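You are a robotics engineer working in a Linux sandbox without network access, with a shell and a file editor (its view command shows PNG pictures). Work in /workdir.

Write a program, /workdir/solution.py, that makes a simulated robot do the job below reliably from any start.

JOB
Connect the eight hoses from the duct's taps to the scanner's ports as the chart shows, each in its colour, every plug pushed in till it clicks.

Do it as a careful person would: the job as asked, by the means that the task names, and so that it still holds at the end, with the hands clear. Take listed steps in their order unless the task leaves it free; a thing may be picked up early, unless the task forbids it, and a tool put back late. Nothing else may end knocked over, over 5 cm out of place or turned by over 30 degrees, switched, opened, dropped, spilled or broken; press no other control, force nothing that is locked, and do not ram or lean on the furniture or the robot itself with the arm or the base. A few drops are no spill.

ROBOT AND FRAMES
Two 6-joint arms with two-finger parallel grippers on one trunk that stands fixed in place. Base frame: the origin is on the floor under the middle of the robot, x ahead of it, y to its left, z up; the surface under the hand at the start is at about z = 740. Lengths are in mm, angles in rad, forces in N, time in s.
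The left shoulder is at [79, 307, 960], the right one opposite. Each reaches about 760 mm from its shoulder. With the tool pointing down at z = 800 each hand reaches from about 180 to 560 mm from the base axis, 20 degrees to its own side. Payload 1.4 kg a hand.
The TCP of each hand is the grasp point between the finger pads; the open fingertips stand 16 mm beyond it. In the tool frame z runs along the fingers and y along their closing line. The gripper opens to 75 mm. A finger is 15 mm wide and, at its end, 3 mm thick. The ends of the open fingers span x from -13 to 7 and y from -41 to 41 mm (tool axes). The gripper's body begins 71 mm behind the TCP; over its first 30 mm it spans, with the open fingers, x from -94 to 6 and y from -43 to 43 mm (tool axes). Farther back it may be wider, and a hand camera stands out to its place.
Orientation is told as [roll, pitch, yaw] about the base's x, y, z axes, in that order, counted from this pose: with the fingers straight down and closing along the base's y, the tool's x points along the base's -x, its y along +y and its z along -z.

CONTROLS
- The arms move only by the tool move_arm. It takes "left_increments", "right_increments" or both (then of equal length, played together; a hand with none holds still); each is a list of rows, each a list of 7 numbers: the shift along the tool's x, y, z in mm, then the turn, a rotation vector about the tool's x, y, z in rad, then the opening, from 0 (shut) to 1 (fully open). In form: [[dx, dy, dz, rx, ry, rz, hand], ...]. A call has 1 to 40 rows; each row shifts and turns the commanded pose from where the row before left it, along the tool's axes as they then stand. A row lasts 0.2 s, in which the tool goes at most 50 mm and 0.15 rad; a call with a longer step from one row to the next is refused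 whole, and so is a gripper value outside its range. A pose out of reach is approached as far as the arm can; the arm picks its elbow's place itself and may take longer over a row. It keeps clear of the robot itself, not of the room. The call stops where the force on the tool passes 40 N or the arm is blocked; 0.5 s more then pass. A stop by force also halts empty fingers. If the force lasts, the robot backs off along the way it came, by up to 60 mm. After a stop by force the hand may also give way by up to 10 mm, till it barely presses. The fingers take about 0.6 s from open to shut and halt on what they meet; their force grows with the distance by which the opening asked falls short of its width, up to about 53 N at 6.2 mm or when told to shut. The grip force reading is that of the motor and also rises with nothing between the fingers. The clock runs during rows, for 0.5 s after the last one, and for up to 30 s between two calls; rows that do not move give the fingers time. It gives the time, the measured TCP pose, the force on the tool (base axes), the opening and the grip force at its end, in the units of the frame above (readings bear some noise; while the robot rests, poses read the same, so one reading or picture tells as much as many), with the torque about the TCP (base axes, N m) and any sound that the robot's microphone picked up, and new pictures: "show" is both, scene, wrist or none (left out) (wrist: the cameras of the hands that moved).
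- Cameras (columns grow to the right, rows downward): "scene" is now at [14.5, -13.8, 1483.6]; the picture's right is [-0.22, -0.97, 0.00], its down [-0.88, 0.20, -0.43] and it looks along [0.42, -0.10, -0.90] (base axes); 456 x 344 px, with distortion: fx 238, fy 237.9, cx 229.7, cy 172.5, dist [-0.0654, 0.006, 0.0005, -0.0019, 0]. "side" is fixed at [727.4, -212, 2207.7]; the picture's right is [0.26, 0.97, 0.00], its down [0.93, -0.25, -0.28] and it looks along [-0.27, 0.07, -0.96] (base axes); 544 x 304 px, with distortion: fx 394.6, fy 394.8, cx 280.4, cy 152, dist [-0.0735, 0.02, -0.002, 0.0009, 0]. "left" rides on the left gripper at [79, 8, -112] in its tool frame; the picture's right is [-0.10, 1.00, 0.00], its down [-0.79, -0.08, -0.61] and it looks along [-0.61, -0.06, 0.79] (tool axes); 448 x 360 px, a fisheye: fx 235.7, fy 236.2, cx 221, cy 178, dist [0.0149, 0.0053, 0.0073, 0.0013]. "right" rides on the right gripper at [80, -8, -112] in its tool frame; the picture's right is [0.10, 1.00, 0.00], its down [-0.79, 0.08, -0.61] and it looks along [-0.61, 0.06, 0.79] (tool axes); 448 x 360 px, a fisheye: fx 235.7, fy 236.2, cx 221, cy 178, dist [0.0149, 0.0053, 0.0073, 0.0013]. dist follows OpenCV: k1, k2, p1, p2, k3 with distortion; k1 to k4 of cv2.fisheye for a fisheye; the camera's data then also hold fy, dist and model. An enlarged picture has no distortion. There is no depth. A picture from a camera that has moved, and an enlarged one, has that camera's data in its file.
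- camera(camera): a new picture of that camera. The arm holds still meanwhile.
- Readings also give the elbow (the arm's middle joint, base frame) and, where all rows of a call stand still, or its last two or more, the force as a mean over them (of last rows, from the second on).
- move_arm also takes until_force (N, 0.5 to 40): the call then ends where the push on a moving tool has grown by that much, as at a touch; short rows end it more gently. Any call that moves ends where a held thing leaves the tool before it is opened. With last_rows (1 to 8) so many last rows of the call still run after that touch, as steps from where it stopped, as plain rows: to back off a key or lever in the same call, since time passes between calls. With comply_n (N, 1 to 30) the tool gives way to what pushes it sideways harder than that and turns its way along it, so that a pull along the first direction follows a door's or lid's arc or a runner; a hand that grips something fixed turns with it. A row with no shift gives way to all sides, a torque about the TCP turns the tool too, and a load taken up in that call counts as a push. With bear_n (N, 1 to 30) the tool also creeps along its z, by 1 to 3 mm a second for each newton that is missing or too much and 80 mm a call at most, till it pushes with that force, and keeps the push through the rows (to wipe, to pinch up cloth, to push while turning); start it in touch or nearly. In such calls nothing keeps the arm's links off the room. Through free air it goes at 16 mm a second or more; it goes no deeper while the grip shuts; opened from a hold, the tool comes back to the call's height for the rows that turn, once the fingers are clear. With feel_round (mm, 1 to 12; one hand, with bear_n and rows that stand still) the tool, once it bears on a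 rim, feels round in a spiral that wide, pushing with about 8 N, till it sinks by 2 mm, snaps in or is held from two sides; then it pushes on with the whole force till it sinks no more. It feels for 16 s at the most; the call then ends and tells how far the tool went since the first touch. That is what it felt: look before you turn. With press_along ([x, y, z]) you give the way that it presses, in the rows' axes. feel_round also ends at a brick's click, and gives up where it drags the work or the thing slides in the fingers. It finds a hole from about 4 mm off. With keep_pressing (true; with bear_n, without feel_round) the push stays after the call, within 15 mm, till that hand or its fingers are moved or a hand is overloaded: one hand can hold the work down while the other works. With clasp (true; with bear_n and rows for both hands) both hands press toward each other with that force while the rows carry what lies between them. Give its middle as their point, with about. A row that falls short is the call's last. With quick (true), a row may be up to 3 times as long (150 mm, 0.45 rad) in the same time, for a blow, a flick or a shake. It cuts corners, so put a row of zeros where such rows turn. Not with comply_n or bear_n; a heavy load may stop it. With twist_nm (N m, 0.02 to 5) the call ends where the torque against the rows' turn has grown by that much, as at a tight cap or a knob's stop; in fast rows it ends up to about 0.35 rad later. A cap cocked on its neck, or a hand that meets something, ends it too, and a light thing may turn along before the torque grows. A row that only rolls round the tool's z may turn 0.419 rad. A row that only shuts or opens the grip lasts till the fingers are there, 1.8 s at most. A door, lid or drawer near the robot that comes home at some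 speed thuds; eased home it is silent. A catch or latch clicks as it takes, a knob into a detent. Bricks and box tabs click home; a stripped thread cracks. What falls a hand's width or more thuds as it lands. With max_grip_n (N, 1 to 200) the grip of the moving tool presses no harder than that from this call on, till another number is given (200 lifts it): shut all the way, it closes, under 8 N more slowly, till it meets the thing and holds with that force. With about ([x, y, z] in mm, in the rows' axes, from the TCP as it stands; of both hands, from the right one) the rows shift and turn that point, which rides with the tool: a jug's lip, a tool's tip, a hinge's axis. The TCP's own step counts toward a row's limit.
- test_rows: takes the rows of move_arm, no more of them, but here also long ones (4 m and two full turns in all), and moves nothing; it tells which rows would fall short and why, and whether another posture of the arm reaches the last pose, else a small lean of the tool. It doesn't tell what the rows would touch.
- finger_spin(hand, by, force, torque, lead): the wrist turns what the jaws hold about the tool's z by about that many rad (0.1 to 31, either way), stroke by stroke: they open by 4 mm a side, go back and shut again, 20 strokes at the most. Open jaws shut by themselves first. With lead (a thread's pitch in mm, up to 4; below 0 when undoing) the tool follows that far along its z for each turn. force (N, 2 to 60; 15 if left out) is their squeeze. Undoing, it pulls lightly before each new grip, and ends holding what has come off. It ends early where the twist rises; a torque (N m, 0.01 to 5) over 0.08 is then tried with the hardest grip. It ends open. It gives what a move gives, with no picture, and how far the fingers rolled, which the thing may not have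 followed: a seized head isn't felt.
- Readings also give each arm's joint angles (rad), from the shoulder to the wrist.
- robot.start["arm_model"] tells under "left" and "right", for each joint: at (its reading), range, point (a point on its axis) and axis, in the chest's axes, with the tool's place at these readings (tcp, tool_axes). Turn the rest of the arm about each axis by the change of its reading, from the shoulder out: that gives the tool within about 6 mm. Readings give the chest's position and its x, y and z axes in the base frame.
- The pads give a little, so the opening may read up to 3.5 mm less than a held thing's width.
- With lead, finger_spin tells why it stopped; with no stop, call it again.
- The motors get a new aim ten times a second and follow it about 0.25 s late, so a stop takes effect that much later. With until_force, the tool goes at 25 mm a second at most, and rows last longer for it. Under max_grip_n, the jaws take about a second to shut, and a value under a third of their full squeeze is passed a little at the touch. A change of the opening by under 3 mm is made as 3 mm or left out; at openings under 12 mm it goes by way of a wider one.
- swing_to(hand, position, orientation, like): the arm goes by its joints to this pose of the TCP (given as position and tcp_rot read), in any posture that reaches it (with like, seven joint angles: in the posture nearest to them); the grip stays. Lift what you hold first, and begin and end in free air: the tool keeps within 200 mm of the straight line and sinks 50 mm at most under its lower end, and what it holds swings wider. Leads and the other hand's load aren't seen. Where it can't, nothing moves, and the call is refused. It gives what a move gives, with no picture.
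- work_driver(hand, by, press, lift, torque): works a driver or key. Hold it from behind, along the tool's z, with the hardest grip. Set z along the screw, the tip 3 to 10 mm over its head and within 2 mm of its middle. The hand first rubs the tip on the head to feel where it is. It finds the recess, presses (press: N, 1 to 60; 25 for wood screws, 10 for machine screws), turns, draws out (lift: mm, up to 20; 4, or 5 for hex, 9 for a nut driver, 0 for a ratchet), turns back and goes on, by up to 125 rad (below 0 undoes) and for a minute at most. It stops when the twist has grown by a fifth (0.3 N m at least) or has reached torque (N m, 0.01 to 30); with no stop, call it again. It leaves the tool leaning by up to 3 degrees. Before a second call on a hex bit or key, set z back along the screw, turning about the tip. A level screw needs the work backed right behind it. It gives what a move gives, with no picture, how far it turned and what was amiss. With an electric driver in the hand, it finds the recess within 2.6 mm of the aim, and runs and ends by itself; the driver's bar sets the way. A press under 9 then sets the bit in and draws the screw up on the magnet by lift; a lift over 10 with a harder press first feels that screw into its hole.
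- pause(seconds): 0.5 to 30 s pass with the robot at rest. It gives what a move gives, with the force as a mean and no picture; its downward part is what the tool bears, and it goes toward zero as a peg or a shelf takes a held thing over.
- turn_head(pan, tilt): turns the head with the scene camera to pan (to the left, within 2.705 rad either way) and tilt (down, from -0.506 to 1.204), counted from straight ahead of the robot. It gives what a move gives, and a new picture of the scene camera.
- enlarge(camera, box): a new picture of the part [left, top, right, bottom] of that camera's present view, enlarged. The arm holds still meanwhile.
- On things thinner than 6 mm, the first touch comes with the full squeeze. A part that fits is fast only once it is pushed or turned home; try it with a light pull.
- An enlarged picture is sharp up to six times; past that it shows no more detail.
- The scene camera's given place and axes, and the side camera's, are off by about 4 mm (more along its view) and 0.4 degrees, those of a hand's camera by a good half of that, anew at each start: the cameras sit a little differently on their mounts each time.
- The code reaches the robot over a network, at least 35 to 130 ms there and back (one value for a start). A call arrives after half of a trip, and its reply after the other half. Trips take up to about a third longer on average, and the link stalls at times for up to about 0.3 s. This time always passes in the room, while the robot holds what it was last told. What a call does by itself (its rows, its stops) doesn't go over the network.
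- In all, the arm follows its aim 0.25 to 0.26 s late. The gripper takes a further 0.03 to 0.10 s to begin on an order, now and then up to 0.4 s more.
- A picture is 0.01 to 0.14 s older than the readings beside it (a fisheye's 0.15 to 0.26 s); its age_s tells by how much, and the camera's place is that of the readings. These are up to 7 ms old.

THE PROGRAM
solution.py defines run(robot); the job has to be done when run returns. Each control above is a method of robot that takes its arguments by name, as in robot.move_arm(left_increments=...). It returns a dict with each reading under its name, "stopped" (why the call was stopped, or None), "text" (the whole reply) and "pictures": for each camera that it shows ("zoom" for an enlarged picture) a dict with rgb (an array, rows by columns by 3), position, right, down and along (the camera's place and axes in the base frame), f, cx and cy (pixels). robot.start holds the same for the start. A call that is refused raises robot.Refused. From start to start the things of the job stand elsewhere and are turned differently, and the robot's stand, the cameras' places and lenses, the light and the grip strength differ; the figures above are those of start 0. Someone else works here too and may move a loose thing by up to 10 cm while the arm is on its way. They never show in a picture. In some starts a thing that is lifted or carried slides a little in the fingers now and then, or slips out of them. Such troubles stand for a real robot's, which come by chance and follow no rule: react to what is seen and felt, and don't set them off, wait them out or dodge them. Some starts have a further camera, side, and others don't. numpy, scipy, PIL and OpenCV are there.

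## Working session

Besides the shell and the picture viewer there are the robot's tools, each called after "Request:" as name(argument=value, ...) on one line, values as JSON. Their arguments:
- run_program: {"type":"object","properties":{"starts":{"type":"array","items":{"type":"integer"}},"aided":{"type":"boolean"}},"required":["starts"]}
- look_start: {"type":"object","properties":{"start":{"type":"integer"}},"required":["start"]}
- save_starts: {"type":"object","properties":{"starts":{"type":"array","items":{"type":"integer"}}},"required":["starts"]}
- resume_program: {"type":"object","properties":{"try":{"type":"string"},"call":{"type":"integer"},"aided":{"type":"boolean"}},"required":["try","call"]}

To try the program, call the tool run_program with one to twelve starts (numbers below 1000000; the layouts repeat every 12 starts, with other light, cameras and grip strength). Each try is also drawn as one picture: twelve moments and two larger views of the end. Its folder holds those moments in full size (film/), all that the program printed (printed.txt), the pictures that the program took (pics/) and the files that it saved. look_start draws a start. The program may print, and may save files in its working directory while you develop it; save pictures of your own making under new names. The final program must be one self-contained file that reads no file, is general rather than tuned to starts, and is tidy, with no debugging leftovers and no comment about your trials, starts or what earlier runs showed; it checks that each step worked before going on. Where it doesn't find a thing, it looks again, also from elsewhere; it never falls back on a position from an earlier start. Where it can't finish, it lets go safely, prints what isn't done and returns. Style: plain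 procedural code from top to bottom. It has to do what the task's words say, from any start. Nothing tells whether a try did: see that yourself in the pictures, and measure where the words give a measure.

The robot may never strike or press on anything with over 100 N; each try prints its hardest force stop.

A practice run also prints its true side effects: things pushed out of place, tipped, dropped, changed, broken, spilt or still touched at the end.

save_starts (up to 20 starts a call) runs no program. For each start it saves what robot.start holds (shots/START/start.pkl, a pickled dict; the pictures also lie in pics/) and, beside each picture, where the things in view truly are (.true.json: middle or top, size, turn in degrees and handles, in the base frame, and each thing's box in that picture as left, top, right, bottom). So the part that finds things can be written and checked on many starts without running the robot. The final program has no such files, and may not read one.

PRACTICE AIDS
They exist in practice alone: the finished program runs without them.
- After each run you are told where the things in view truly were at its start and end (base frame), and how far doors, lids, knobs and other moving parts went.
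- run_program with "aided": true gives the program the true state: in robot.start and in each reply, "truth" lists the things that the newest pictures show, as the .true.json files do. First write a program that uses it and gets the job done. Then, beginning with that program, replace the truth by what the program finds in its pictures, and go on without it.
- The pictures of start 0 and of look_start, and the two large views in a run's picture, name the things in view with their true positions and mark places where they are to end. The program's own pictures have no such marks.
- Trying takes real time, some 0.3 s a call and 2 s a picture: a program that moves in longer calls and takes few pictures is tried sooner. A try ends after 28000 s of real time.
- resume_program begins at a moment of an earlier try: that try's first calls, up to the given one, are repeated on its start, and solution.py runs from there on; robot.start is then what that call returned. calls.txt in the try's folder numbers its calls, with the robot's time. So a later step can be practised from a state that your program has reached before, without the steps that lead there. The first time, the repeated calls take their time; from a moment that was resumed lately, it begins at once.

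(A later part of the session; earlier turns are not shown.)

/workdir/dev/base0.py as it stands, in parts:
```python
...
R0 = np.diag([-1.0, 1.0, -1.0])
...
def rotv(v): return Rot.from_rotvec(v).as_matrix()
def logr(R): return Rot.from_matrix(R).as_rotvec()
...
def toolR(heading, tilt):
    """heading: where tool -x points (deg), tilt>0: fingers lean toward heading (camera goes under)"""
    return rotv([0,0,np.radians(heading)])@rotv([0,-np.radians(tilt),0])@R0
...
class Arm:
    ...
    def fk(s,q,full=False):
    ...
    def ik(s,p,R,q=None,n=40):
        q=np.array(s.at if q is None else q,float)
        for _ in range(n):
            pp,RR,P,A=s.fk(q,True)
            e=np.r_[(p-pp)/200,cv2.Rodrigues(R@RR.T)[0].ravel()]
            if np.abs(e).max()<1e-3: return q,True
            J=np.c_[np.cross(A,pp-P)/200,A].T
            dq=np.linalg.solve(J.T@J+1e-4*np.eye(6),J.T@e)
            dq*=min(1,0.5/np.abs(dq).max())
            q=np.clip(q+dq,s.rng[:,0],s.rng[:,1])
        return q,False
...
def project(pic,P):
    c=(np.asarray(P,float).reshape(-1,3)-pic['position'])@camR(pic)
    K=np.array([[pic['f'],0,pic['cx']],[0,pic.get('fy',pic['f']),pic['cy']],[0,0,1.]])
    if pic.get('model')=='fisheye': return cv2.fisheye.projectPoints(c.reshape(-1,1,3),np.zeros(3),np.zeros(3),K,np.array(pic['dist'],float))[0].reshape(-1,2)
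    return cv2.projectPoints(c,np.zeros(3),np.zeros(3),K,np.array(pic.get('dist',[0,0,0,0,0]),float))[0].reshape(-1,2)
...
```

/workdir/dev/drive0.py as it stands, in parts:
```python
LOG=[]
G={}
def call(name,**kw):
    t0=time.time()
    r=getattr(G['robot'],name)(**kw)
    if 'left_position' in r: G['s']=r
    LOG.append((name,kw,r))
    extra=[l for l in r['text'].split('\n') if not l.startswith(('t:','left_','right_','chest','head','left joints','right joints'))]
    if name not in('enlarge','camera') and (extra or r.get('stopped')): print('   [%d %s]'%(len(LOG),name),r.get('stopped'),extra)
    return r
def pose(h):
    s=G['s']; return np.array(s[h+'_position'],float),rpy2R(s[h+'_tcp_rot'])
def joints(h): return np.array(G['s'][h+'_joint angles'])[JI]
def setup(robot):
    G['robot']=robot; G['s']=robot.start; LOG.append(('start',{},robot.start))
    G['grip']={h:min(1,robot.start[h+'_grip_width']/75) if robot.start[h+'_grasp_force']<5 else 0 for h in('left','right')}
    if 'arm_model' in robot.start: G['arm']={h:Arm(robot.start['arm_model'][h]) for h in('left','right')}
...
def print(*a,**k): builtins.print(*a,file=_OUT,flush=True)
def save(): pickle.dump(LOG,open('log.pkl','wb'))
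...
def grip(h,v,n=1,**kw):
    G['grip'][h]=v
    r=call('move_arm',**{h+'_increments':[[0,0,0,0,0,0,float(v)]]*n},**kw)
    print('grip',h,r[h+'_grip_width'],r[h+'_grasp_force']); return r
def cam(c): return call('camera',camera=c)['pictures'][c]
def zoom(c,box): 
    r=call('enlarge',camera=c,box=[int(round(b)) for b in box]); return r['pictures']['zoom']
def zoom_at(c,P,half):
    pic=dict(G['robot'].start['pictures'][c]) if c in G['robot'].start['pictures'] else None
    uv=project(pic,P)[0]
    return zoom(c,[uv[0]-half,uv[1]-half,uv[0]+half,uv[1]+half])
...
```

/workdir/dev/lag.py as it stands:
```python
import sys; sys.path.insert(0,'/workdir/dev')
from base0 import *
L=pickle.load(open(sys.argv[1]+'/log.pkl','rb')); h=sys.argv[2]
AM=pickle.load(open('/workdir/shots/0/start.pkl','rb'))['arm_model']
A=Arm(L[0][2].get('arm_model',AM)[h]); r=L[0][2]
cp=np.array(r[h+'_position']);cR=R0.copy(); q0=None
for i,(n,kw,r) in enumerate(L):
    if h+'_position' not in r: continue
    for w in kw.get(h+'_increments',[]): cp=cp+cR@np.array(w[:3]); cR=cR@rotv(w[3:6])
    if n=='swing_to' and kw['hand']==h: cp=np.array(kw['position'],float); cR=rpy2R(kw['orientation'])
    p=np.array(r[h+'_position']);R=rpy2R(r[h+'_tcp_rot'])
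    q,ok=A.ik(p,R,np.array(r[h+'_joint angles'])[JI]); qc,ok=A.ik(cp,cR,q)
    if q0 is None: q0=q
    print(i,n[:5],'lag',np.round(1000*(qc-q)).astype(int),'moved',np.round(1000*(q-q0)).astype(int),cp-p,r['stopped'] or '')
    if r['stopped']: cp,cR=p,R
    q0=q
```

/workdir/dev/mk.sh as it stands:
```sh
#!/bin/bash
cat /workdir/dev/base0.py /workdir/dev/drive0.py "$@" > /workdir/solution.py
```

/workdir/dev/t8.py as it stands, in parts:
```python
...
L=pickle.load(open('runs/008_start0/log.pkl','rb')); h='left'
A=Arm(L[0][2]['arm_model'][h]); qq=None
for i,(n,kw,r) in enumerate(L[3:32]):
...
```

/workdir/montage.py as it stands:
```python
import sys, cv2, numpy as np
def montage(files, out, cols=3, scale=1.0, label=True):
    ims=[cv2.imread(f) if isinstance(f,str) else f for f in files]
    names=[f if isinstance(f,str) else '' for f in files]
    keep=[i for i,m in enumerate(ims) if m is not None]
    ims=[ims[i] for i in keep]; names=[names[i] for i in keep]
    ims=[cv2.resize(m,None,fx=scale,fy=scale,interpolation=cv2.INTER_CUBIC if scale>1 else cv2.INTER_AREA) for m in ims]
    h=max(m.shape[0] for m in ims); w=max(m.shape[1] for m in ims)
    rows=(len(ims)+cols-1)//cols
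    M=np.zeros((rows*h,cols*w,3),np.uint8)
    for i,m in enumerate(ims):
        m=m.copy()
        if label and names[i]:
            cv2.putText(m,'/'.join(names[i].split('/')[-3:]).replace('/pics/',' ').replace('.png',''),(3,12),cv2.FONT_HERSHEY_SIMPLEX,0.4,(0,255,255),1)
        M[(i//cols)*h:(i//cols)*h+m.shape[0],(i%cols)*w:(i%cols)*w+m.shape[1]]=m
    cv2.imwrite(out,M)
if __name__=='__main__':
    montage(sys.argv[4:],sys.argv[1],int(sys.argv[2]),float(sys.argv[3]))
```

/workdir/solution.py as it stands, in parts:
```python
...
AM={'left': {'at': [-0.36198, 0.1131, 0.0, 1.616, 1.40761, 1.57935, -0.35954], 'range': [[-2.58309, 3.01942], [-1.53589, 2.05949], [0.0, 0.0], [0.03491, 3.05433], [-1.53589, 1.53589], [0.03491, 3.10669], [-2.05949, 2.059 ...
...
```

```bash
cd /workdir; cat > dev/mot0.py <<'E'
CMD={}; CEN={'left':np.zeros(6),'right':np.zeros(6)}; FF={'left':np.zeros(6),'right':np.zeros(6)}
KJ=np.array([80,80,80,10,10,10.]); DJ=np.array([.007,.011,.010,.011,.010,.009])
def qnow(h): return G['arm'][h].ik(*pose(h),joints(h))[0]
def jac(h,q,pt=None):
    p,R,P,A=G['arm'][h].fk(q,True)
    return np.c_[np.cross(A,(p if pt is None else pt)-P)/1000,A]
def sendq(Q,n=None,step=35,turn=0.12,**kw):
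    q0={h:G['arm'][h].ik(*CMD[h],qnow(h))[0] for h in Q}; m0={h:qnow(h) for h in Q}
    n=n or 1
    while True:
        a={}; worst=0
        for h in Q:
            P=[CMD[h]]+[G['arm'][h].fk(q0[h]+(Q[h]-q0[h])*(i+1)/n) for i in range(n)]
            rows=np.array([[*(u[1].T@(v[0]-u[0])),*logr(u[1].T@v[1]),G['grip'][h]] for u,v in zip(P,P[1:])])
            worst=max(worst,np.linalg.norm(rows[:,:3],axis=1).max()/step,np.linalg.norm(rows[:,3:6],axis=1).max()/turn)
            a[h+'_increments']=rows.tolist()
        if worst<=1: break
        n=max(n+1,int(n*worst))
    r=call('move_arm',**a,**kw)
    for h in Q:
        CMD[h]=pose(h) if r['stopped'] else G['arm'][h].fk(Q[h])
        if r['stopped'] or FF[h].any(): continue
        q=qnow(h); lag=Q[h]-q; mv=q-m0[h]
        CEN[h]=np.where(abs(mv)>0.004,lag-np.sign(mv)*DJ,np.clip(CEN[h],lag-DJ*1.2,lag+DJ*1.2)).clip(-.03,.03)
    return r
def aimq(h,p,R,F=None,pt=None):
    A=G['arm'][h]; q=qnow(h); qt,ok=A.ik(np.array(p,float),R,q); dq=qt-q
    if not ok: print('IK FAIL')
    FF[h]=np.zeros(6) if F is None else jac(h,qt,pt)[:,:3]@np.array(F,float)/KJ
    return qt+CEN[h]+np.clip(dq/0.001,-1,1)*DJ+FF[h]
def servo(h,p,R,F=None,pt=None,say=True,**kw):
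    p=np.array(p,float); r=sendq({h:aimq(h,p,R,F,pt)},**kw); pp,RR=pose(h)
    if say: print('servo',h[0],p,'err',pp-p,np.degrees(logr(RR@R.T)).round(1),'cen',np.round(1000*CEN[h]).astype(int),'F',r[h+'_force'],'w',r[h+'_grip_width'],'t',r['t'])
    return r
def start(robot):
    setup(robot)
    if 'arm_model' not in robot.start: G['arm']={h:Arm(AM[h]) for h in AM}
    for h in('left','right'): CMD[h]=(pose(h)[0],R0.copy() if robot.start['t']<0.01 else pose(h)[1])
def tp(i):
    t=[t for t in LOG[-1][2]['truth'] if 'plug' in t['name']][i]
    a=np.radians(t['yaw']+90); b=np.radians(t['tilt'])
    return np.array(t['centre'],float),np.array([np.cos(a)*np.sin(b),np.sin(a)*np.sin(b),-np.cos(b)])
def fine(h,p,R,k=3,tol=0.6):
    for i in range(k):
        RR=pose(h)[1]
        servo(h,p,RR if np.linalg.norm(logr(RR@R.T))<0.012 else R)
        if np.linalg.norm(pose(h)[0]-p)<tol: break
E
sed -i 's/if np.abs(e).max()<1e-3: return q,True/if np.abs(e).max()<1e-4: return q,True/' dev/base0.py
python3 - <<'E'
import pickle
s=pickle.load(open('/workdir/shots/0/start.pkl','rb'))
open('/workdir/dev/mot0.py','a').write('AM='+repr(s['arm_model'])+'\n')
E
cat > dev/e6.py <<'E'
def run(robot):
    start(robot); h='left'
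    R=toolR(74,-35); P=np.array([354,104,747.])
    G['grip']['left']=0.45
    sendq({'right':aimq('right',[250,-400,1000.],toolR(0,0)),'left':aimq('left',[330,200,900.],toolR(40,-10))})
    servo(h,P-R[:,2]*10+[0,0,40],R)
    fine(h,P-R[:,2]*9+[0,0,5],R)
    grip('left',0)
    servo(h,P+[0,0,200],R)
    H=np.array([386.3,-46.5,780]); R=toolR(-30,55)
    servo(h,H+[0,0,130],R)
    servo('right',[400,-180,880],toolR(90,45))
    servo(h,H+[0,0,65],R); cam('scene'); c,a=tp(1); print(c,a)
    R=rotv(np.cross(a,[0,0,-1]))@pose(h)[1]
    fine(h,H+[0,0,55],R); cam('scene'); c,a=tp(1); print(c,a)
    p=pose(h)[0]+H+[0,0,4]-(c+a*22.5)
    fine(h,p,R,4); cam('scene'); c,a=tp(1); print(c,a,c+a*22.5)
    def look(): zoom('left',[181,80,261,160]); zoom('right',[180,90,260,170]); cam('scene'); c,a=tp(1); print('   true',c,a,c+a*22.5)
    look()
    for dz in (3,6,9,12):
        servo(h,p-[0,0,dz],R); look()
    for F in (5,10,15,20,25,30):
        pp=pose(h)[0]; pp[:2]=p[:2]
        servo(h,pp-[0,0,3],R,F=[0,0,-F],n=3); look()
    save()
E
bash dev/mk.sh dev/mot0.py dev/e6.py
```

```text
(no output)
```

Request:
run_program(starts=[0], aided=true)

```text
start 0: the program ran to its end; ended at 42 s after 63 calls; force stops 0; side effects: red test hose b is still touched; picture: runs/010_start0/film.png
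truly, at the start (base frame, mm): red test hose middle [361.0, 207.0, 744.0]; red hose plug middle [313.0, 116.0, 747.0], turned 165.0 degrees; red hose plug middle [354.0, 104.0, 747.0], turned 164.0 degrees; red test hose middle [519.0, 147.0, 744.0]; red hose plug middle [442.0, 79.0, 747.0], turned 143.0 degrees; red hose plug middle [476.0, 54.0, 747.0], turned 143.0 degrees; red test hose middle [452.0, 288.0, 744.0]; red hose plug middle [477.0, 189.0, 747.0], turned -153.0 degrees; red hose plug middle [516.0, 208.0, 747.0], turned -153.0 degrees; red test hose middle [552.0, 238.0, 745.0]; red hose plug middle [591.0, 142.0, 747.0], turned -147.0 degrees; red hose plug middle [630.0, 171.0, 747.0], turned -143.0 degrees; blue test hose middle [347.0, -593.0, 744.0]; blue hose plug middle [300.0, -502.0, 747.0], turned 16.0 degrees; blue hose plug middle [340.0, -490.0, 747.0], turned 16.0 degrees; blue test hose middle [416.0, -480.0, 744.0]
truly, at the end (base frame, mm): red test hose middle [425.0, 4.0, 874.0]; red hose plug middle [432.0, -1.0, 762.0], turned 52.0 degrees; red hose plug middle [387.0, -44.0, 800.0], turned 65.0 degrees; red test hose middle [519.0, 147.0, 744.0]; red hose plug middle [442.0, 79.0, 747.0], turned 143.0 degrees; red hose plug middle [476.0, 54.0, 747.0], turned 143.0 degrees; red test hose middle [452.0, 288.0, 744.0]; red hose plug middle [477.0, 189.0, 747.0], turned -153.0 degrees; red hose plug middle [516.0, 208.0, 747.0], turned -153.0 degrees; red test hose middle [552.0, 238.0, 745.0]; red hose plug middle [591.0, 142.0, 747.0], turned -147.0 degrees; red hose plug middle [630.0, 171.0, 747.0], turned -143.0 degrees; blue test hose middle [347.0, -593.0, 744.0]; blue hose plug middle [300.0, -502.0, 747.0], turned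 16.0 degrees; blue hose plug middle [340.0, -490.0, 747.0], turned 16.0 degrees; blue test hose middle [416.0, -480.0, 744.0]
```

```bash
cd /workdir; R=$(ls -d runs/* | tail -1); cut -c1-230 $R/out.txt; python3 montage.py tmp/m.png 6 0.6 $(ls $R/pics/*zoom.png)
```

```text
servo l [355.58 109.51 795.19] err [ 0.92  1.39 -1.59] [ 0.2 -0.1 -0.1] cen [ 2 -7  1  3 -9  1] F [-0.7, 0.5, 1.2] w 33.6 t 4.2
servo l [355.42 108.96 759.37] err [-0.32  0.04  1.13] [ 0.  -0.1 -0. ] cen [ 2 -2 -2  2 -9  1] F [0.2, 0.4, 0.3] w 33.6 t 4.9
servo l [355.42 108.96 759.37] err [ 3.38  0.44 -0.97] [-0.1 -0.3  0.1] cen [  2 -10   8   4  -9   1] F [-1.0, -0.2, 1.2] w 33.6 t 5.7
servo l [355.42 108.96 759.37] err [-0.62  0.14 -1.07] [ 0.1  0.2 -0. ] cen [  2 -13   9   4  -9   1] F [2.0, 1.1, -0.9] w 33.6 t 6.4
grip left 15.2 53.2
servo l [354. 104. 947.] err [-3.2 -1.4 -0.6] [0.3 0.3 0.1] cen [ -6  -4  -3   8 -11 -10] F [0.6, 0.9, -1.0] w 15.2 t 9.2
servo l [386.3 -46.5 910. ] err [ 0.1  2.3 -2.1] [ 0.8  0.1 -0.7] cen [-1 -5 -6  4 -1  7] F [1.8, -1.2, -0.1] w 15.2 t 14.2
servo r [ 400. -180.  880.] err [0.7 4.6 0.9] [ 0.6 -0.4  0.4] cen [ 0  6 -9 15  7  6] F [0.7, 0.6, 0.1] w 75.0 t 17.7
servo l [386.3 -46.5 845. ] err [ 0.3  0.2 -2.8] [0.1 0.3 0.6] cen [ -2 -14  -2   1  -8  -1] F [0.6, 0.1, 1.6] w 15.0 t 18.9
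[392. -53. 841.] [-0.05  0.02 -1.  ]
servo l [386.3 -46.5 835. ] err [ 1.1  0.4 -0.1] [ 0.5 -0.2 -0.4] cen [  1 -15   2  -2  -4  12] F [0.3, 0.2, 0.9] w 15.0 t 19.7
servo l [386.3 -46.5 835. ] err [-0.4  0.8 -0.1] [-0.5 -0.   0.5] cen [  1 -15  -6   8  -9   3] F [1.8, -1.1, -2.0] w 15.0 t 20.5
servo l [386.3 -46.5 835. ] err [ 0.4 -1.1  0.7] [ 0.1  0.  -0.1] cen [  1 -15   1   1  -9   3] F [-1.0, 1.8, -0.2] w 15.0 t 21.2
[392. -54. 835.] [-0.06  0.03 -1.  ]
servo l [382.42 -40.76 807.15] err [-0.52  0.66 -0.55] [-0.1  0.  -0.4] cen [  3 -14  -5   9  -1   8] F [0.4, -0.1, 1.0] w 15.0 t 22.1
servo l [382.42 -40.76 807.15] err [-0.92 -1.14 -0.55] [ 0.4  0.4 -0. ] cen [  3 -14   4 -10  -1   8] F [-0.6, -0.9, 1.1] w 15.0 t 22.8
servo l [382.42 -40.76 807.15] err [-0.12  1.06 -0.85] [-0.   0.   0.1] cen [  4 -14   0   8  -1   8] F [0.6, -1.9, -0.6] w 15.0 t 23.6
servo l [382.42 -40.76 807.15] err [-1.82  1.06 -2.05] [0.4 0.3 0.3] cen [  0 -14   0  -2  -9   1] F [-0.2, 1.5, -0.7] w 15.0 t 24.4
[386. -46. 804.] [-0.05  0.02 -1.  ] [384.93 -45.5  781.53]
   true [387. -47. 805.] [-0.05  0.02 -1.  ] [385.93 -46.5  782.53]
servo l [382.42 -40.76 804.15] err [ 1.68 -2.54  3.45] [-0.6 -0.3 -0.6] cen [  4 -10   2   2   4   7] F [-0.7, 0.3, 1.8] w 15.0 t 25.4
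   true [388. -52. 807.] [-0.06  0.03 -1.  ] [386.6  -51.29 784.55]
servo l [382.42 -40.76 801.15] err [ 0.38 -0.84  1.95] [-0.4 -0.4  0.3] cen [ 1 -8  0 11 -5  3] F [0.0, 1.0, 1.2] w 15.0 t 26.3
   true [389. -48. 803.] [-0.06  0.03 -1.  ] [387.58 -47.34 780.55]
servo l [382.42 -40.76 798.15] err [ 3.18 -1.74  4.45] [-0.3 -0.6  0.1] cen [ 2 -4  7 11 -8  8] F [-2.8, 1.4, 2.4] w 15.0 t 27.3
   true [389. -50. 803.] [-0.06  0.03 -1.  ] [387.59 -49.31 780.55]
servo l [382.42 -40.76 795.15] err [ 1.48 -4.14  7.25] [-1.2 -0.9  0. ] cen [-1  7  7 26 -8  5] F [0.3, -0.5, 3.7] w 15.0 t 28.2
   true [390. -51. 803.] [-0.08  0.04 -1.  ] [388.24 -50.14 780.59]
servo l [382.42 -40.76 799.4 ] err [ 2.98 -2.04  2.  ] [-0.6 -0.6 -0.1] cen [-1  7  7 26 -8  5] F [-2.9, 0.7, 6.6] w 15.0 t 29.6
   true [390. -52. 803.] [-0.08  0.04 -1.  ] [388.24 -51.14 780.59]
   [45 move_arm] stopped in row 3 (left hand): the arm was blocked; the commanded pose is now the measured one ['stops so far: 1', 'stopped in row 3 (left hand): the arm was blocked; the commanded pose is now the measured one']
servo l [382.42 -40.76 798.4 ] err [ 5.18 -5.34  8.  ] [-2.5 -1.5  0.6] cen [-1  7  7 26 -8  5] F [0.2, -0.3, 0.3] w 15.0 t 31.4
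   true [391. -52. 804.] [-0.09  0.04 -0.99] [388.87 -51.01 781.62]
   [49 move_arm] stopped in row 5 (left hand): the arm was blocked; the commanded pose is now the measured one ['stops so far: 2', 'stopped in row 5 (left hand): the arm was blocked; the commanded pose is now the measured one']
servo l [382.42 -40.76 803.4 ] err [ 2.38 -3.14  0.1 ] [-0.7 -0.5  0.3] cen [-1  7  7 26 -8  5] F [-1.1, -0.3, 0.0] w 15.0 t 33.7
   true [390. -50. 803.] [-0.06  0.03 -1.  ] [388.58 -49.34 780.55]
   [53 move_arm] stopped in row 6 (left hand): the arm was blocked; the commanded pose is now the measured one ['stops so far: 3', 'stopped in row 6 (left hand): the arm was blocked; the commanded pose is now the measured one']
servo l [382.42 -40.76 800.5 ] err [0.88 0.06 1.5 ] [-1.3 -0.6 -0.2] cen [-1  7  7 26 -8  5] F [-1.4, 0.4, 2.8] w 15.0 t 36.2
   true [389. -48. 803.] [-0.08  0.04 -1.  ] [387.24 -47.14 780.59]
   [57 move_arm] stopped in row 7 (left hand): the arm was blocked; the commanded pose is now the measured one ['stops so far: 4', 'stopped in row 7 (left hand): the arm was blocked; the commanded pose is now the measured one']
servo l [382.42 -40.76 799.  ] err [ 1.88 -0.04  3.2 ] [-0.7 -1.  -0.1] cen [-1  7  7 26 -8  5] F [-0.9, 1.4, 3.4] w 15.0 t 38.9
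   true [390. -48. 803.] [-0.08  0.04 -1.  ] [388.24 -47.14 780.59]
   [61 move_arm] stopped in row 8 (left hand): the arm was blocked; the commanded pose is now the measured one ["left hand out of reach, approached as far as the arm can: row 8 (row 8: the arm would meet the robot's body; short by
servo l [382.42 -40.76 799.2 ] err [0.78 4.06 1.6 ] [ 0.1 -0.8  0.7] cen [-1  7  7 26 -8  5] F [-7.0, 4.6, 8.6] w 15.0 t 41.6
   true [387. -44. 800.] [-0.05  0.02 -1.  ] [385.93 -43.5  777.53]
```

View /workdir/tmp/m.png

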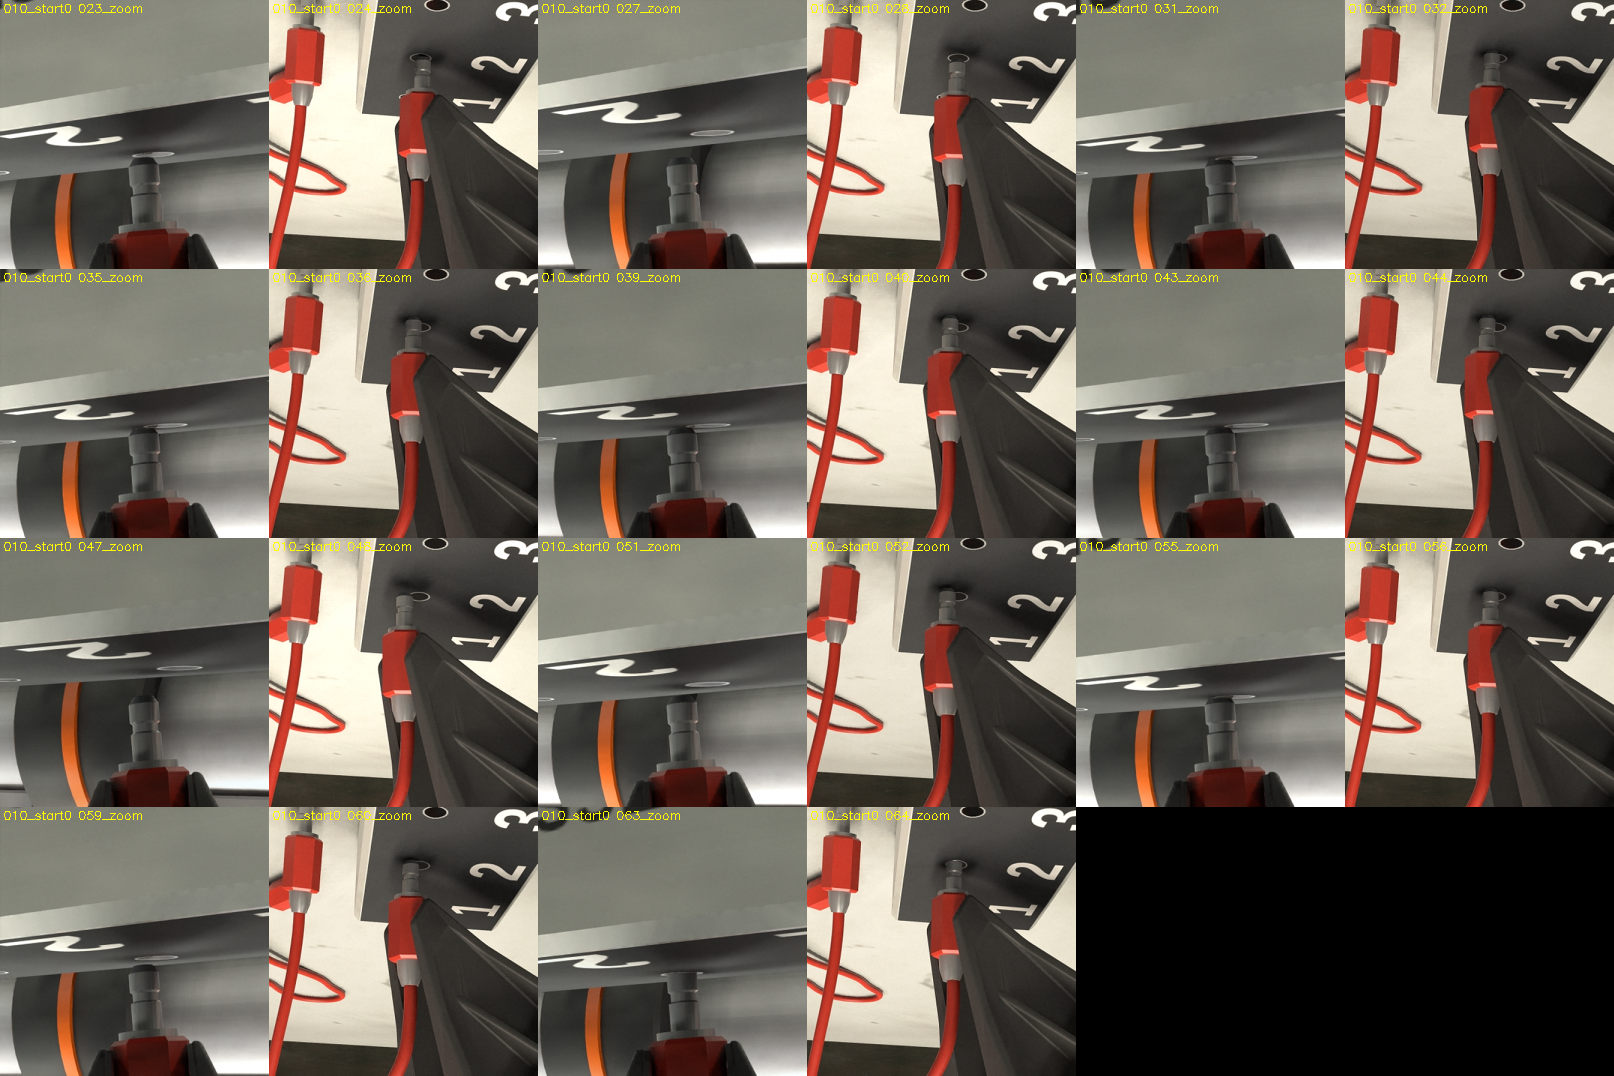

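```bash
cd /workdir; python3 dev/lag.py runs/010_start0 left | cut -c1-130; grep "61 move" runs/010_start0/out.txt; python3 - <<'E'
import pickle,numpy as np
L=pickle.load(open('/workdir/runs/010_start0/log.pkl','rb'))
for i in range(19,32):
    n,kw,r=L[i]
    print(i,n,r.get('t'),r.get('left_position'),r.get('left_joint angles'),[ (k,np.round(v['position'],2).tolist(),np.round(v['along'],4).tolist(),v.get('age_s')) for k,v in r['pictures'].items()])
E
```

```text
0 start lag [-5  5 -5  6 -9 -6] moved [0 0 0 0 0 0] [0. 0. 0.] 
1 move_ lag [  6   9   6  -7 -15   4] moved [ 526  195  223 -297 -135 1219] [-1.84 -3.95 -3.15] 
2 move_ lag [  9   4  11  -8 -19  10] moved [  23  340  186 -576 -477  599] [-4.74 -4.29 -0.31] 
3 move_ lag [  9   9   8  -9 -14  10] moved [   7   98    9 -112    0    7] [-4.67 -3.56 -2.01] 
4 move_ lag [ 4  1 -2 -7 -9  2] moved [ -3  12 -12  -4   0  -2] [ 0.76 -2.68  0.86] 
5 move_ lag [  8 -24  19  -7 -12  10] moved [ 3 -7 17 -8  0  4] [-2.57 -3.65  6.39] 
6 move_ lag [  8 -20   9  -1  -9   7] moved [ 0 -5 10 -6 -2  3] [-0.77 -3.75  6.09] 
7 move_ lag [  1 -15 -13  19 -23  -1] moved [  21 -440 -221  656    1   25] [-0.53 -2.9  11.05] 
8 move_ lag [  6 -16   4  -7   9  -2] moved [  681   -21   231 -1177   902 -1288] [-0.64 -1.58  7.05] 
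9 move_ lag [  5 -16   4  -8   7  -2] moved [1 0 0 1 2 0] [-0.34 -1.58  7.35] 
10 move_ lag [  5  -3   8 -10   2   8] moved [   5  165   88 -255   15   26] [-2.4  -1.14  0.03] 
12 move_ lag [  8  -4  12 -13   6   3] moved [   6   27   48 -125   17  -27] [-3.16 -0.76  0.26] 
13 move_ lag [  8 -25   4  -3   1  12] moved [  3  -3  12 -14   8  22] [-1.55 -4.33 10.35] 
14 move_ lag [ 3 -5 -9 12 -5  7] moved [  1   3 -11   9   1  -1] [-0.69 -3.49  3.06] 
16 move_ lag [ -4  -3   5  -2 -11  -1] moved [  -5   74   57 -132  -10   -6] [-0.33  0.51  0.24] 
17 move_ lag [  0 -15  -6   1  -3   5] moved [  3   0 -13  23   2   2] [ 2.41 -3.95  8.34] 
18 move_ lag [ -3 -26  10  -3 -11  -2] moved [-5 -2  6 -5 -3 -1] [ 0.25 -1.13  8.96] 
19 move_ lag [  7 -25 -10   9   1  10] moved [ 5  0 -5 16  9  7] [ 1.09 -7.48 12.99] 
24 move_ lag [-3  1 14 -9 -6 -2] moved [ -6   7   0 -36 -17 -17] [-1.78  3.27 -3.11] 
28 move_ lag [ 8  3 10  0  5 12] moved [  6  13   6 -15  21   9] [-4.77  0.93 -3.89] 
32 move_ lag [ -5   7  -3  -1 -18  -1] moved [-5  8 -9 -2 -5 -8] [-0.2  -0.72 -2.8 ] 
36 move_ lag [  6  18  17  15 -20  14] moved [  5   5   8 -26  -1   8] [-11.68   4.51 -15.98] 
40 move_ lag [ -5  19  21 139 -28   1] moved [-6  0 -4 13 -5 -8] [-24.11  27.14 -37.03] 
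44 move_ lag [  7  53  53 254 -28   4] moved [  2  -1   5 -35   7  15] [-54.21  57.47 -73.97] stopped in row 3 (left hand): the ar
48 move_ lag [  4  68  62 309 -62  -8] moved [ 3 -6 -9 49  1 -7] [-69.4   71.17 -85.02] stopped in row 5 (left hand): the arm was 
52 move_ lag [ -3 107  75 418 -60  -4] moved [ -6  -1  25 -35 -15  -3] [ -93.38  105.23 -108.1 ] stopped in row 6 (left hand): the
56 move_ lag [  8 160  80 490 -62   8] moved [ 2  2 -7  7  9 -9] [-117.25  129.32 -126.84] stopped in row 7 (left hand): the arm w
60 move_ lag [  7 192  94 563 -95  19] moved [ 2 -4  5 12 16  4] [-141.5   152.73 -134.86] stopped in row 8 (left hand): the arm w
   [61 move_arm] stopped in row 8 (left hand): the arm was blocked; the commanded pose is now the measured one ["left hand out of reach, approached as far as the arm can: row 8 (row 8: the arm would meet the robot's body; short by 23.0 mm and 0.087 rad)", 'stops so far: 5', 'stopped in row 8 (left hand): the arm was blocked; the commanded pose is now the measured one']
19 move_arm 24.4 [380.6, -39.7, 805.1] [0.913, 0.55, 0.0, 2.241, -0.604, 1.909, 0.229] []
20 camera None None None [('scene', [14.5, -13.8, 1483.6], [0.4224, -0.0964, -0.9013], 0.044)]
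21 enlarge None None None [('zoom', [265.2, 33.1, 800.7], [0.8416, -0.5342, 0.0799], 0.163)]
22 enlarge None None None [('zoom', [408.2, -311.1, 901.6], [-0.0673, 0.9907, -0.118], 0.165)]
23 camera None None None [('scene', [14.5, -13.8, 1483.6], [0.4224, -0.0964, -0.9013], 0.034)]
24 move_arm 25.4 [384.1, -43.3, 807.6] [0.908, 0.557, 0.0, 2.241, -0.639, 1.892, 0.211] []
25 enlarge None None None [('zoom', [269.4, 32.3, 799.7], [0.8305, -0.5479, 0.0997], 0.177)]
26 enlarge None None None [('zoom', [408.2, -311.0, 901.5], [-0.0674, 0.9907, -0.118], 0.189)]
27 camera None None None [('scene', [14.5, -13.8, 1483.6], [0.4224, -0.0964, -0.9013], 0.024)]
28 move_arm 26.3 [382.8, -41.6, 803.1] [0.915, 0.571, 0.0, 2.246, -0.656, 1.915, 0.222] []
29 enlarge None None None [('zoom', [267.1, 32.0, 794.9], [0.8393, -0.5341, 0.1015], 0.167)]
30 enlarge None None None [('zoom', [408.2, -311.0, 901.5], [-0.0675, 0.9907, -0.1179], 0.17)]
31 camera None None None [('scene', [14.5, -13.8, 1483.6], [0.4224, -0.0964, -0.9013], 0.039)]
```

```bash
cd /workdir; cat >> dev/mot0.py <<'E'
def pathq(h,qs,**kw):
    P=[CMD[h]]+[G['arm'][h].fk(q) for q in qs]
    rows=[[float(x) for x in [*(u[1].T@(v[0]-u[0])),*logr(u[1].T@v[1]),G['grip'][h]]] for u,v in zip(P,P[1:])]
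    r=call('move_arm',**{h+'_increments':rows},**kw)
    CMD[h]=pose(h) if r['stopped'] else P[-1]
    return r
def push(h,F,hold=4,dz=3):
    q=qnow(h); p,R=pose(h); qt=G['arm'][h].ik(p-[0,0,dz],R,q)[0]; d=qt-q+jac(h,q,p-[0,0,20])[:,:3]@np.array(F,float)/KJ
    n=int(np.ceil(np.linalg.norm(G['arm'][h].fk(q+d)[0]-p)/25))
    r=pathq(h,[q+d*s for s in [0]+list(np.arange(1,n+1)/n)+[1]*hold+list(np.arange(n-1,0,-1)/n)+[0.5/n]])
    print('push',F,'moved',pose(h)[0]-p,np.degrees(logr(pose(h)[1]@R.T)).round(1),'F',r[h+'_force'],'w',r[h+'_grip_width'],'t',r['t'])
E
cat > dev/e7.py <<'E'
def run(robot):
    start(robot); h='left'; G['grip'][h]=0
    def look(): zoom('right',[180,90,260,170]); cam('scene'); c,a=tp(1); print('   true',c,a,c+a*22.5)
    u=np.array([np.cos(-.52),np.sin(-.52),0])
    for V in (4,7,10,14,18,23,28,34):
        push(h,u*V*0.3-[0,0,V]); look()
    grip(h,0.35); 
    p,R=pose(h); servo(h,p-R[:,2]*80,R); cam('right'); zoom_at('scene',[386,-46,780],40)
    save()
E
bash dev/mk.sh dev/mot0.py dev/e7.py; grep -n . runs/010_start0/calls.txt | tail -5 | cut -c1-150
```

```text
59:59 39.0 s camera
60:60 41.6 s move_arm
61:61 41.7 s enlarge
62:62 41.8 s enlarge
63:63 41.8 s camera
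```

Request:
resume_program(try="010_start0", call=60, aided=true)

```text
start 0: the program crashed; ended at 72 s after 27 calls; force stops 0; side effects: none; picture: runs/011_start0/film.png
truly, at the start (base frame, mm): red test hose middle [361.0, 207.0, 744.0]; red hose plug middle [313.0, 116.0, 747.0], turned 165.0 degrees; red hose plug middle [354.0, 104.0, 747.0], turned 164.0 degrees; red test hose middle [519.0, 147.0, 744.0]; red hose plug middle [442.0, 79.0, 747.0], turned 143.0 degrees; red hose plug middle [476.0, 54.0, 747.0], turned 143.0 degrees; red test hose middle [452.0, 288.0, 744.0]; red hose plug middle [477.0, 189.0, 747.0], turned -153.0 degrees; red hose plug middle [516.0, 208.0, 747.0], turned -153.0 degrees; red test hose middle [552.0, 238.0, 745.0]; red hose plug middle [591.0, 142.0, 747.0], turned -147.0 degrees; red hose plug middle [630.0, 171.0, 747.0], turned -143.0 degrees; blue test hose middle [347.0, -593.0, 744.0]; blue hose plug middle [300.0, -502.0, 747.0], turned 16.0 degrees; blue hose plug middle [340.0, -490.0, 747.0], turned 16.0 degrees; blue test hose middle [416.0, -480.0, 744.0]
truly, at the end (base frame, mm): red test hose middle [427.0, -7.0, 872.0]; red hose plug middle [433.0, -3.0, 762.0], turned 54.0 degrees; red hose plug middle [387.0, -45.0, 790.0], turned 65.0 degrees; red test hose middle [519.0, 147.0, 744.0]; red hose plug middle [442.0, 79.0, 747.0], turned 143.0 degrees; red hose plug middle [476.0, 54.0, 747.0], turned 143.0 degrees; red test hose middle [452.0, 288.0, 744.0]; red hose plug middle [477.0, 189.0, 747.0], turned -153.0 degrees; red hose plug middle [516.0, 208.0, 747.0], turned -153.0 degrees; red test hose middle [552.0, 238.0, 745.0]; red hose plug middle [591.0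, 142.0, 747.0], turned -147.0 degrees; red hose plug middle [630.0, 171.0, 747.0], turned -143.0 degrees; blue test hose middle [347.0, -593.0, 744.0]; blue hose plug middle [300.0, -502.0, 747.0], turned 16.0 degrees; blue hose plug middle [340.0, -490.0, 747.0], turned 16.0 degrees; blue test hose middle [416.0, -480.0, 744.0]
Traceback (most recent call last):
  File "solution.py", line 197, in run
    p,R=pose(h); servo(h,p-R[:,2]*80,R); cam('right'); zoom_at('scene',[386,-46,780],40)
                                                       ~~~~~~~^^^^^^^^^^^^^^^^^^^^^^^^^^
  File "solution.py", line 113, in zoom_at
    uv=project(pic,P)[0]
       ~~~~~~~^^^^^^^
  File "solution.py", line 53, in project
    c=(np.asarray(P,float).reshape(-1,3)-pic['position'])@camR(pic)
                                         ~~~^^^^^^^^^^^^
TypeError: 'NoneType' object is not subscriptable
```

```bash
cd /workdir; R=$(ls -d runs/* | tail -1); cut -c1-330 $R/out.txt; python3 montage.py tmp/m.png 5 0.7 $(ls $R/pics/*zoom.png $R/pics/*right.png | tail -10)
```

```text
   [2 move_arm] None ['stops so far: 5']
push [ 1.04 -0.6  -4.  ] moved [-1.  -0.5 -2.1] [ 0.9  0.6 -0.1] F [-4.1, 2.4, 6.1] w 15.0 t 44.0
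   true [387. -44. 799.] [-0.03  0.01 -1.  ] [386.29 -43.67 776.51]
   [5 move_arm] None ['stops so far: 5']
push [ 1.82 -1.04 -7.  ] moved [ 0.   0.  -2.7] [ 0.5  0.3 -0.2] F [-3.3, 2.7, 5.9] w 15.0 t 46.5
   true [387. -45. 796.] [-0.02  0.01 -1.  ] [386.64 -44.83 773.5 ]
   [8 move_arm] None ['stops so far: 5']
push [  2.6   -1.49 -10.  ] moved [ 0.8  0.4 -1. ] [ 0.6  0.2 -0.1] F [-4.4, 0.7, 6.6] w 15.0 t 49.4
   true [387. -45. 795.] [-0.02  0.01 -1.  ] [386.64 -44.83 772.5 ]
   [11 move_arm] None ['stops so far: 5']
push [  3.64  -2.09 -14.  ] moved [ 0.1 -0.2 -0.4] [ 0.5  0.2 -0.2] F [-5.1, 4.1, 9.2] w 15.0 t 52.7
   true [387. -45. 794.] [-0.  0. -1.] [387.  -45.  771.5]
   [14 move_arm] None ['heard: snap', 'stops so far: 5']
push [  4.69  -2.68 -18.  ] moved [ 0.  -0.5 -4.1] [ 0.5  0.4 -0.2] F [-3.8, 2.9, 5.1] w 15.0 t 56.4
   true [387. -45. 790.] [-0.02  0.01 -1.  ] [386.65 -44.83 767.5 ]
   [17 move_arm] None ['stops so far: 5']
push [  5.99  -3.43 -23.  ] moved [ 0.1 -0.1 -0.1] [0.3 0.1 0.2] F [-5.1, 4.0, 6.9] w 15.0 t 60.5
   true [387. -45. 790.] [-0.02  0.01 -1.  ] [386.65 -44.83 767.5 ]
   [20 move_arm] None ['stops so far: 5']
push [  7.29  -4.17 -28.  ] moved [ 0.1 -0.1 -0.1] [0.4 0.1 0.1] F [-4.7, 5.2, 8.9] w 15.0 t 65.0
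   true [387. -45. 790.] [-0.02  0.01 -1.  ] [386.64 -44.83 767.5 ]
   [23 move_arm] None ['stops so far: 5']
push [  8.85  -5.07 -34.  ] moved [0.1 0.  0.2] [0.3 0.1 0.2] F [-5.4, 3.6, 8.1] w 15.0 t 69.9
   true [387. -46. 790.] [-0.03  0.01 -1.  ] [386.29 -45.67 767.51]
   [26 move_arm] None ['stops so far: 5']
grip left 25.8 0.0
   [27 move_arm] None ['stops so far: 5']
servo l [324.    -7.67 835.63] err [-2.1   1.87 -7.23] [ 2.3  2.2 -0.9] cen [  7 -14  28 -30  24   7] F [1.2, -0.9, -0.9] w 26.0 t 72.1
```

View /workdir/tmp/m.png

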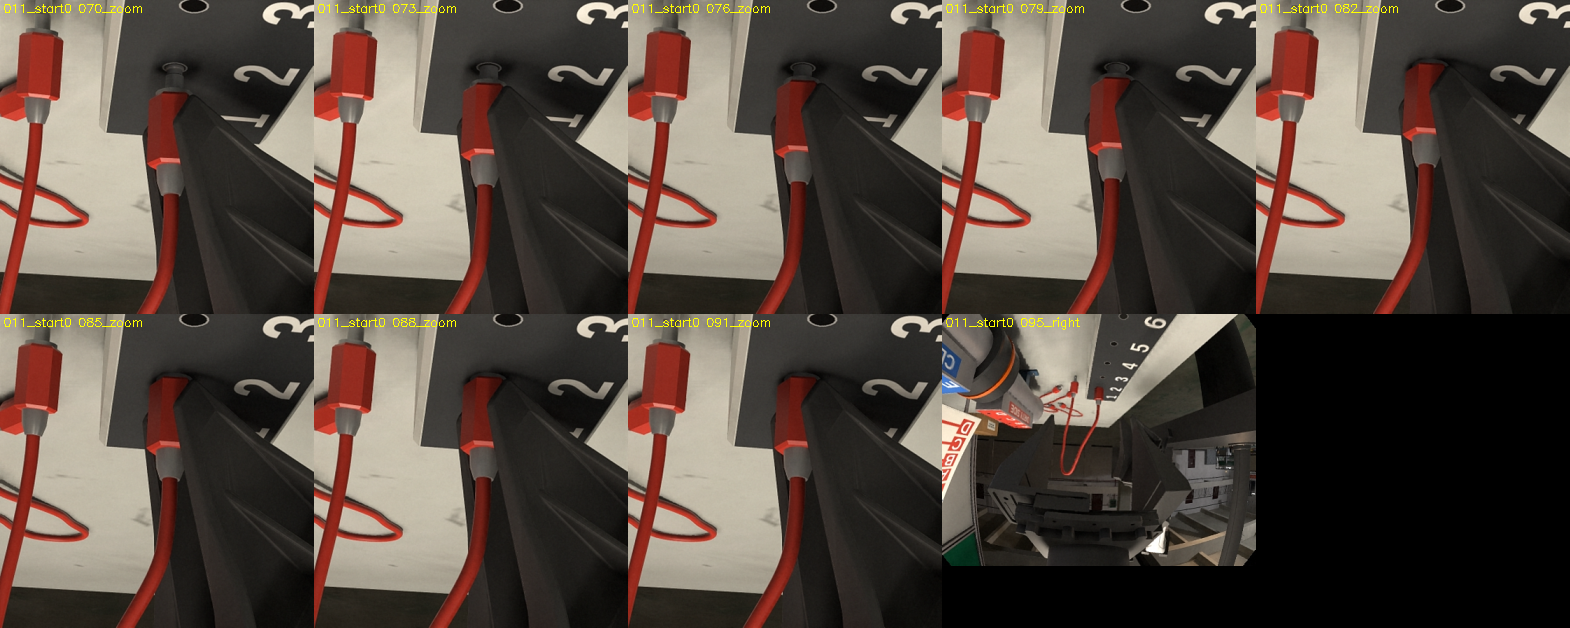

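```bash
cd /workdir; cat > dev/e8.py <<'E'
def run(robot):
    start(robot); G['grip']={'left':0.2,'right':0.2}
    S={'left':1,'right':-1}
    sendq({h:aimq(h,[400,S[h]*170,920.],toolR(-S[h]*30,55)) for h in S})
    base={h:G['arm'][h].ik(*CMD[h],qnow(h))[0] for h in S}
    for j,st in ((1,.003),(3,.003),(4,.003),(0,.002),(2,.003)):
        out={h:[] for h in S}; p0={h:pose(h)[0] for h in S}; q0={h:qnow(h) for h in S}
        for k in list(range(1,13))+list(range(11,-9,-1))+list(range(-7,1)):
            sendq({h:base[h]+np.eye(6)[j]*k*st for h in S})
            for h in S:
                J=jac(h,q0[h])[j,:3]; out[h].append(round((pose(h)[0]-p0[h])@J/(J@J),1))
        for h in S: print(j,h,' '.join('%.0f'%x for x in out[h]))
    if robot.start['left_position'][0]==298.5:
        sendq({'right':aimq('right',[250,-450,1000.],toolR(0,0)),'left':aimq('left',[400,0,1050.],toolR(-90,55))})
        call('turn_head',pan=0,tilt=0.8)
        sendq({'left':aimq('left',[420,-20,1000.],toolR(-75,55))}); pic=cam('scene')
        u=project(pic,pose('left')[0]-pose('left')[1][:,2]*90)[0]; zoom('scene',[u[0]-80,u[1]-60,u[0]+80,u[1]+60])
        sendq({'left':aimq('left',[450,50,950.],toolR(-20,55)),'right':aimq('right',[380,-130,1000.],toolR(70,55))}); cam('right')
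        sendq({'left':aimq('left',[450,50,950.],toolR(-70,55)),'right':aimq('right',[400,-100,1000.],toolR(70,55))}); cam('right')
    save()
E
bash dev/mk.sh dev/mot0.py dev/e8.py
```

```text
(no output)
```

Request:
run_program(starts=[0,3,7], aided=true)

```text
start 0: the program ran to its end; ended at 169 s after 210 calls; force stops 0; side effects: none; picture: runs/012_start0/film.png
truly, at the start (base frame, mm): red test hose middle [361.0, 207.0, 744.0]; red hose plug middle [313.0, 116.0, 747.0], turned 165.0 degrees; red hose plug middle [354.0, 104.0, 747.0], turned 164.0 degrees; red test hose middle [519.0, 147.0, 744.0]; red hose plug middle [442.0, 79.0, 747.0], turned 143.0 degrees; red hose plug middle [476.0, 54.0, 747.0], turned 143.0 degrees; red test hose middle [452.0, 288.0, 744.0]; red hose plug middle [477.0, 189.0, 747.0], turned -153.0 degrees; red hose plug middle [516.0, 208.0, 747.0], turned -153.0 degrees; red test hose middle [552.0, 238.0, 745.0]; red hose plug middle [591.0, 142.0, 747.0], turned -147.0 degrees; red hose plug middle [630.0, 171.0, 747.0], turned -143.0 degrees; blue test hose middle [347.0, -593.0, 744.0]; blue hose plug middle [300.0, -502.0, 747.0], turned 16.0 degrees; blue hose plug middle [340.0, -490.0, 747.0], turned 16.0 degrees; blue test hose middle [416.0, -480.0, 744.0]
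truly, at the end (base frame, mm): red test hose middle [361.0, 207.0, 744.0]; red hose plug middle [313.0, 116.0, 747.0], turned 165.0 degrees; red hose plug middle [354.0, 104.0, 747.0], turned 164.0 degrees; red test hose middle [519.0, 147.0, 744.0]; red hose plug middle [442.0, 79.0, 747.0], turned 143.0 degrees; red hose plug middle [476.0, 54.0, 747.0], turned 143.0 degrees; red test hose middle [452.0, 288.0, 744.0]; red hose plug middle [477.0, 189.0, 747.0], turned -153.0 degrees; red hose plug middle [516.0, 208.0, 747.0], turned -153.0 degrees; red test hose middle [552.0, 238.0, 745.0]; red hose plug middle [591.0, 142.0, 747.0], turned -147.0 degrees; red hose plug middle [630.0, 171.0, 747.0], turned -143.0 degrees; blue test hose middle [347.0, -593.0, 744.0]; blue hose plug middle [300.0, -502.0, 747.0], turned 16.0 degrees; blue hose plug middle [340.0, -490.0, 747.0], turned 16.0 degrees; blue test hose middle [416.0, -480.0, 744.0]

start 3: the program ran to its end; ended at 165 s after 201 calls; force stops 0; side effects: none; picture: runs/012_start3/film.png
truly, at the start (base frame, mm): red test hose middle [278.0, 264.0, 744.0]; red hose plug middle [293.0, 163.0, 747.0], turned -159.0 degrees; red hose plug middle [332.0, 177.0, 747.0], turned -160.0 degrees; red test hose middle [415.0, 199.0, 744.0]; red hose plug middle [451.0, 103.0, 747.0], turned -147.0 degrees; red hose plug middle [486.0, 125.0, 747.0], turned -147.0 degrees; red test hose middle [495.0, 337.0, 744.0]; red hose plug middle [464.0, 240.0, 747.0], turned 175.0 degrees; red hose plug middle [506.0, 234.0, 747.0], turned 175.0 degrees; red test hose middle [563.0, 312.0, 744.0]; red hose plug middle [563.0, 211.0, 747.0], turned -169.0 degrees; red hose plug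 middle [593.0, 215.0, 747.0], turned -174.0 degrees; blue test hose middle [344.0, -445.0, 744.0]; blue hose plug middle [299.0, -353.0, 747.0], turned 14.0 degrees; blue hose plug middle [340.0, -343.0, 747.0], turned 14.0 degrees; blue test hose middle [460.0, -414.0, 744.0]
truly, at the end (base frame, mm): red test hose middle [278.0, 264.0, 744.0]; red hose plug middle [293.0, 163.0, 747.0], turned -159.0 degrees; red hose plug middle [332.0, 177.0, 747.0], turned -160.0 degrees; red test hose middle [415.0, 199.0, 744.0]; red hose plug middle [451.0, 103.0, 747.0], turned -147.0 degrees; red hose plug middle [486.0, 125.0, 747.0], turned -147.0 degrees; red test hose middle [495.0, 337.0, 744.0]; red hose plug middle [464.0, 240.0, 747.0], turned 175.0 degrees; red hose plug middle [506.0, 234.0, 747.0], turned 175.0 degrees; red test hose middle [563.0, 312.0, 744.0]; red hose plug middle [563.0, 211.0, 747.0], turned -169.0 degrees; blue test hose middle [344.0, -445.0, 744.0]; blue hose plug middle [299.0, -353.0, 747.0], turned 14.0 degrees; blue hose plug middle [340.0, -343.0, 747.0], turned 14.0 degrees; blue test hose middle [460.0, -414.0, 744.0]; blue hose plug middle [389.0, -340.0, 747.0], turned 32.0 degrees

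start 7: the program ran to its end; ended at 157 s after 201 calls; force stops 0; side effects: none; picture: runs/012_start7/film.png
truly, at the start (base frame, mm): red test hose middle [260.0, 332.0, 744.0]; red hose plug middle [263.0, 229.0, 747.0], turned -167.0 degrees; red hose plug middle [303.0, 239.0, 747.0], turned -167.0 degrees; red test hose middle [375.0, 316.0, 744.0]; red hose plug middle [351.0, 216.0, 747.0], turned 178.0 degrees; red hose plug middle [393.0, 215.0, 747.0], turned 178.0 degrees; red test hose middle [454.0, 234.0, 744.0]; red hose plug middle [414.0, 139.0, 747.0], turned 169.0 degrees; red hose plug middle [456.0, 132.0, 747.0], turned 169.0 degrees; red test hose middle [515.0, 313.0, 744.0]; red hose plug middle [516.0, 210.0, 747.0], turned -167.0 degrees; red hose plug middle [557.0, 219.0, 747.0], turned -167.0 degrees; blue test hose middle [224.0, -438.0, 744.0]; blue hose plug middle [258.0, -342.0, 747.0], turned -31.0 degrees; blue hose plug middle [294.0, -363.0, 747.0], turned -31.0 degrees; blue test hose middle [377.0, -428.0, 744.0]
truly, at the end (base frame, mm): red test hose middle [260.0, 332.0, 744.0]; red hose plug middle [263.0, 229.0, 747.0], turned -167.0 degrees; red hose plug middle [303.0, 239.0, 747.0], turned -167.0 degrees; red test hose middle [375.0, 316.0, 744.0]; red hose plug middle [351.0, 216.0, 747.0], turned 178.0 degrees; red hose plug middle [393.0, 215.0, 747.0], turned 178.0 degrees; red test hose middle [454.0, 234.0, 744.0]; red hose plug middle [414.0, 139.0, 747.0], turned 169.0 degrees; red hose plug middle [456.0, 132.0, 747.0], turned 169.0 degrees; red test hose middle [515.0, 313.0, 744.0]; red hose plug middle [516.0, 210.0, 747.0], turned -167.0 degrees; red hose plug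 middle [557.0, 219.0, 747.0], turned -167.0 degrees; blue test hose middle [224.0, -438.0, 744.0]; blue hose plug middle [258.0, -342.0, 747.0], turned -31.0 degrees; blue hose plug middle [294.0, -363.0, 747.0], turned -31.0 degrees; blue test hose middle [377.0, -428.0, 744.0]
```

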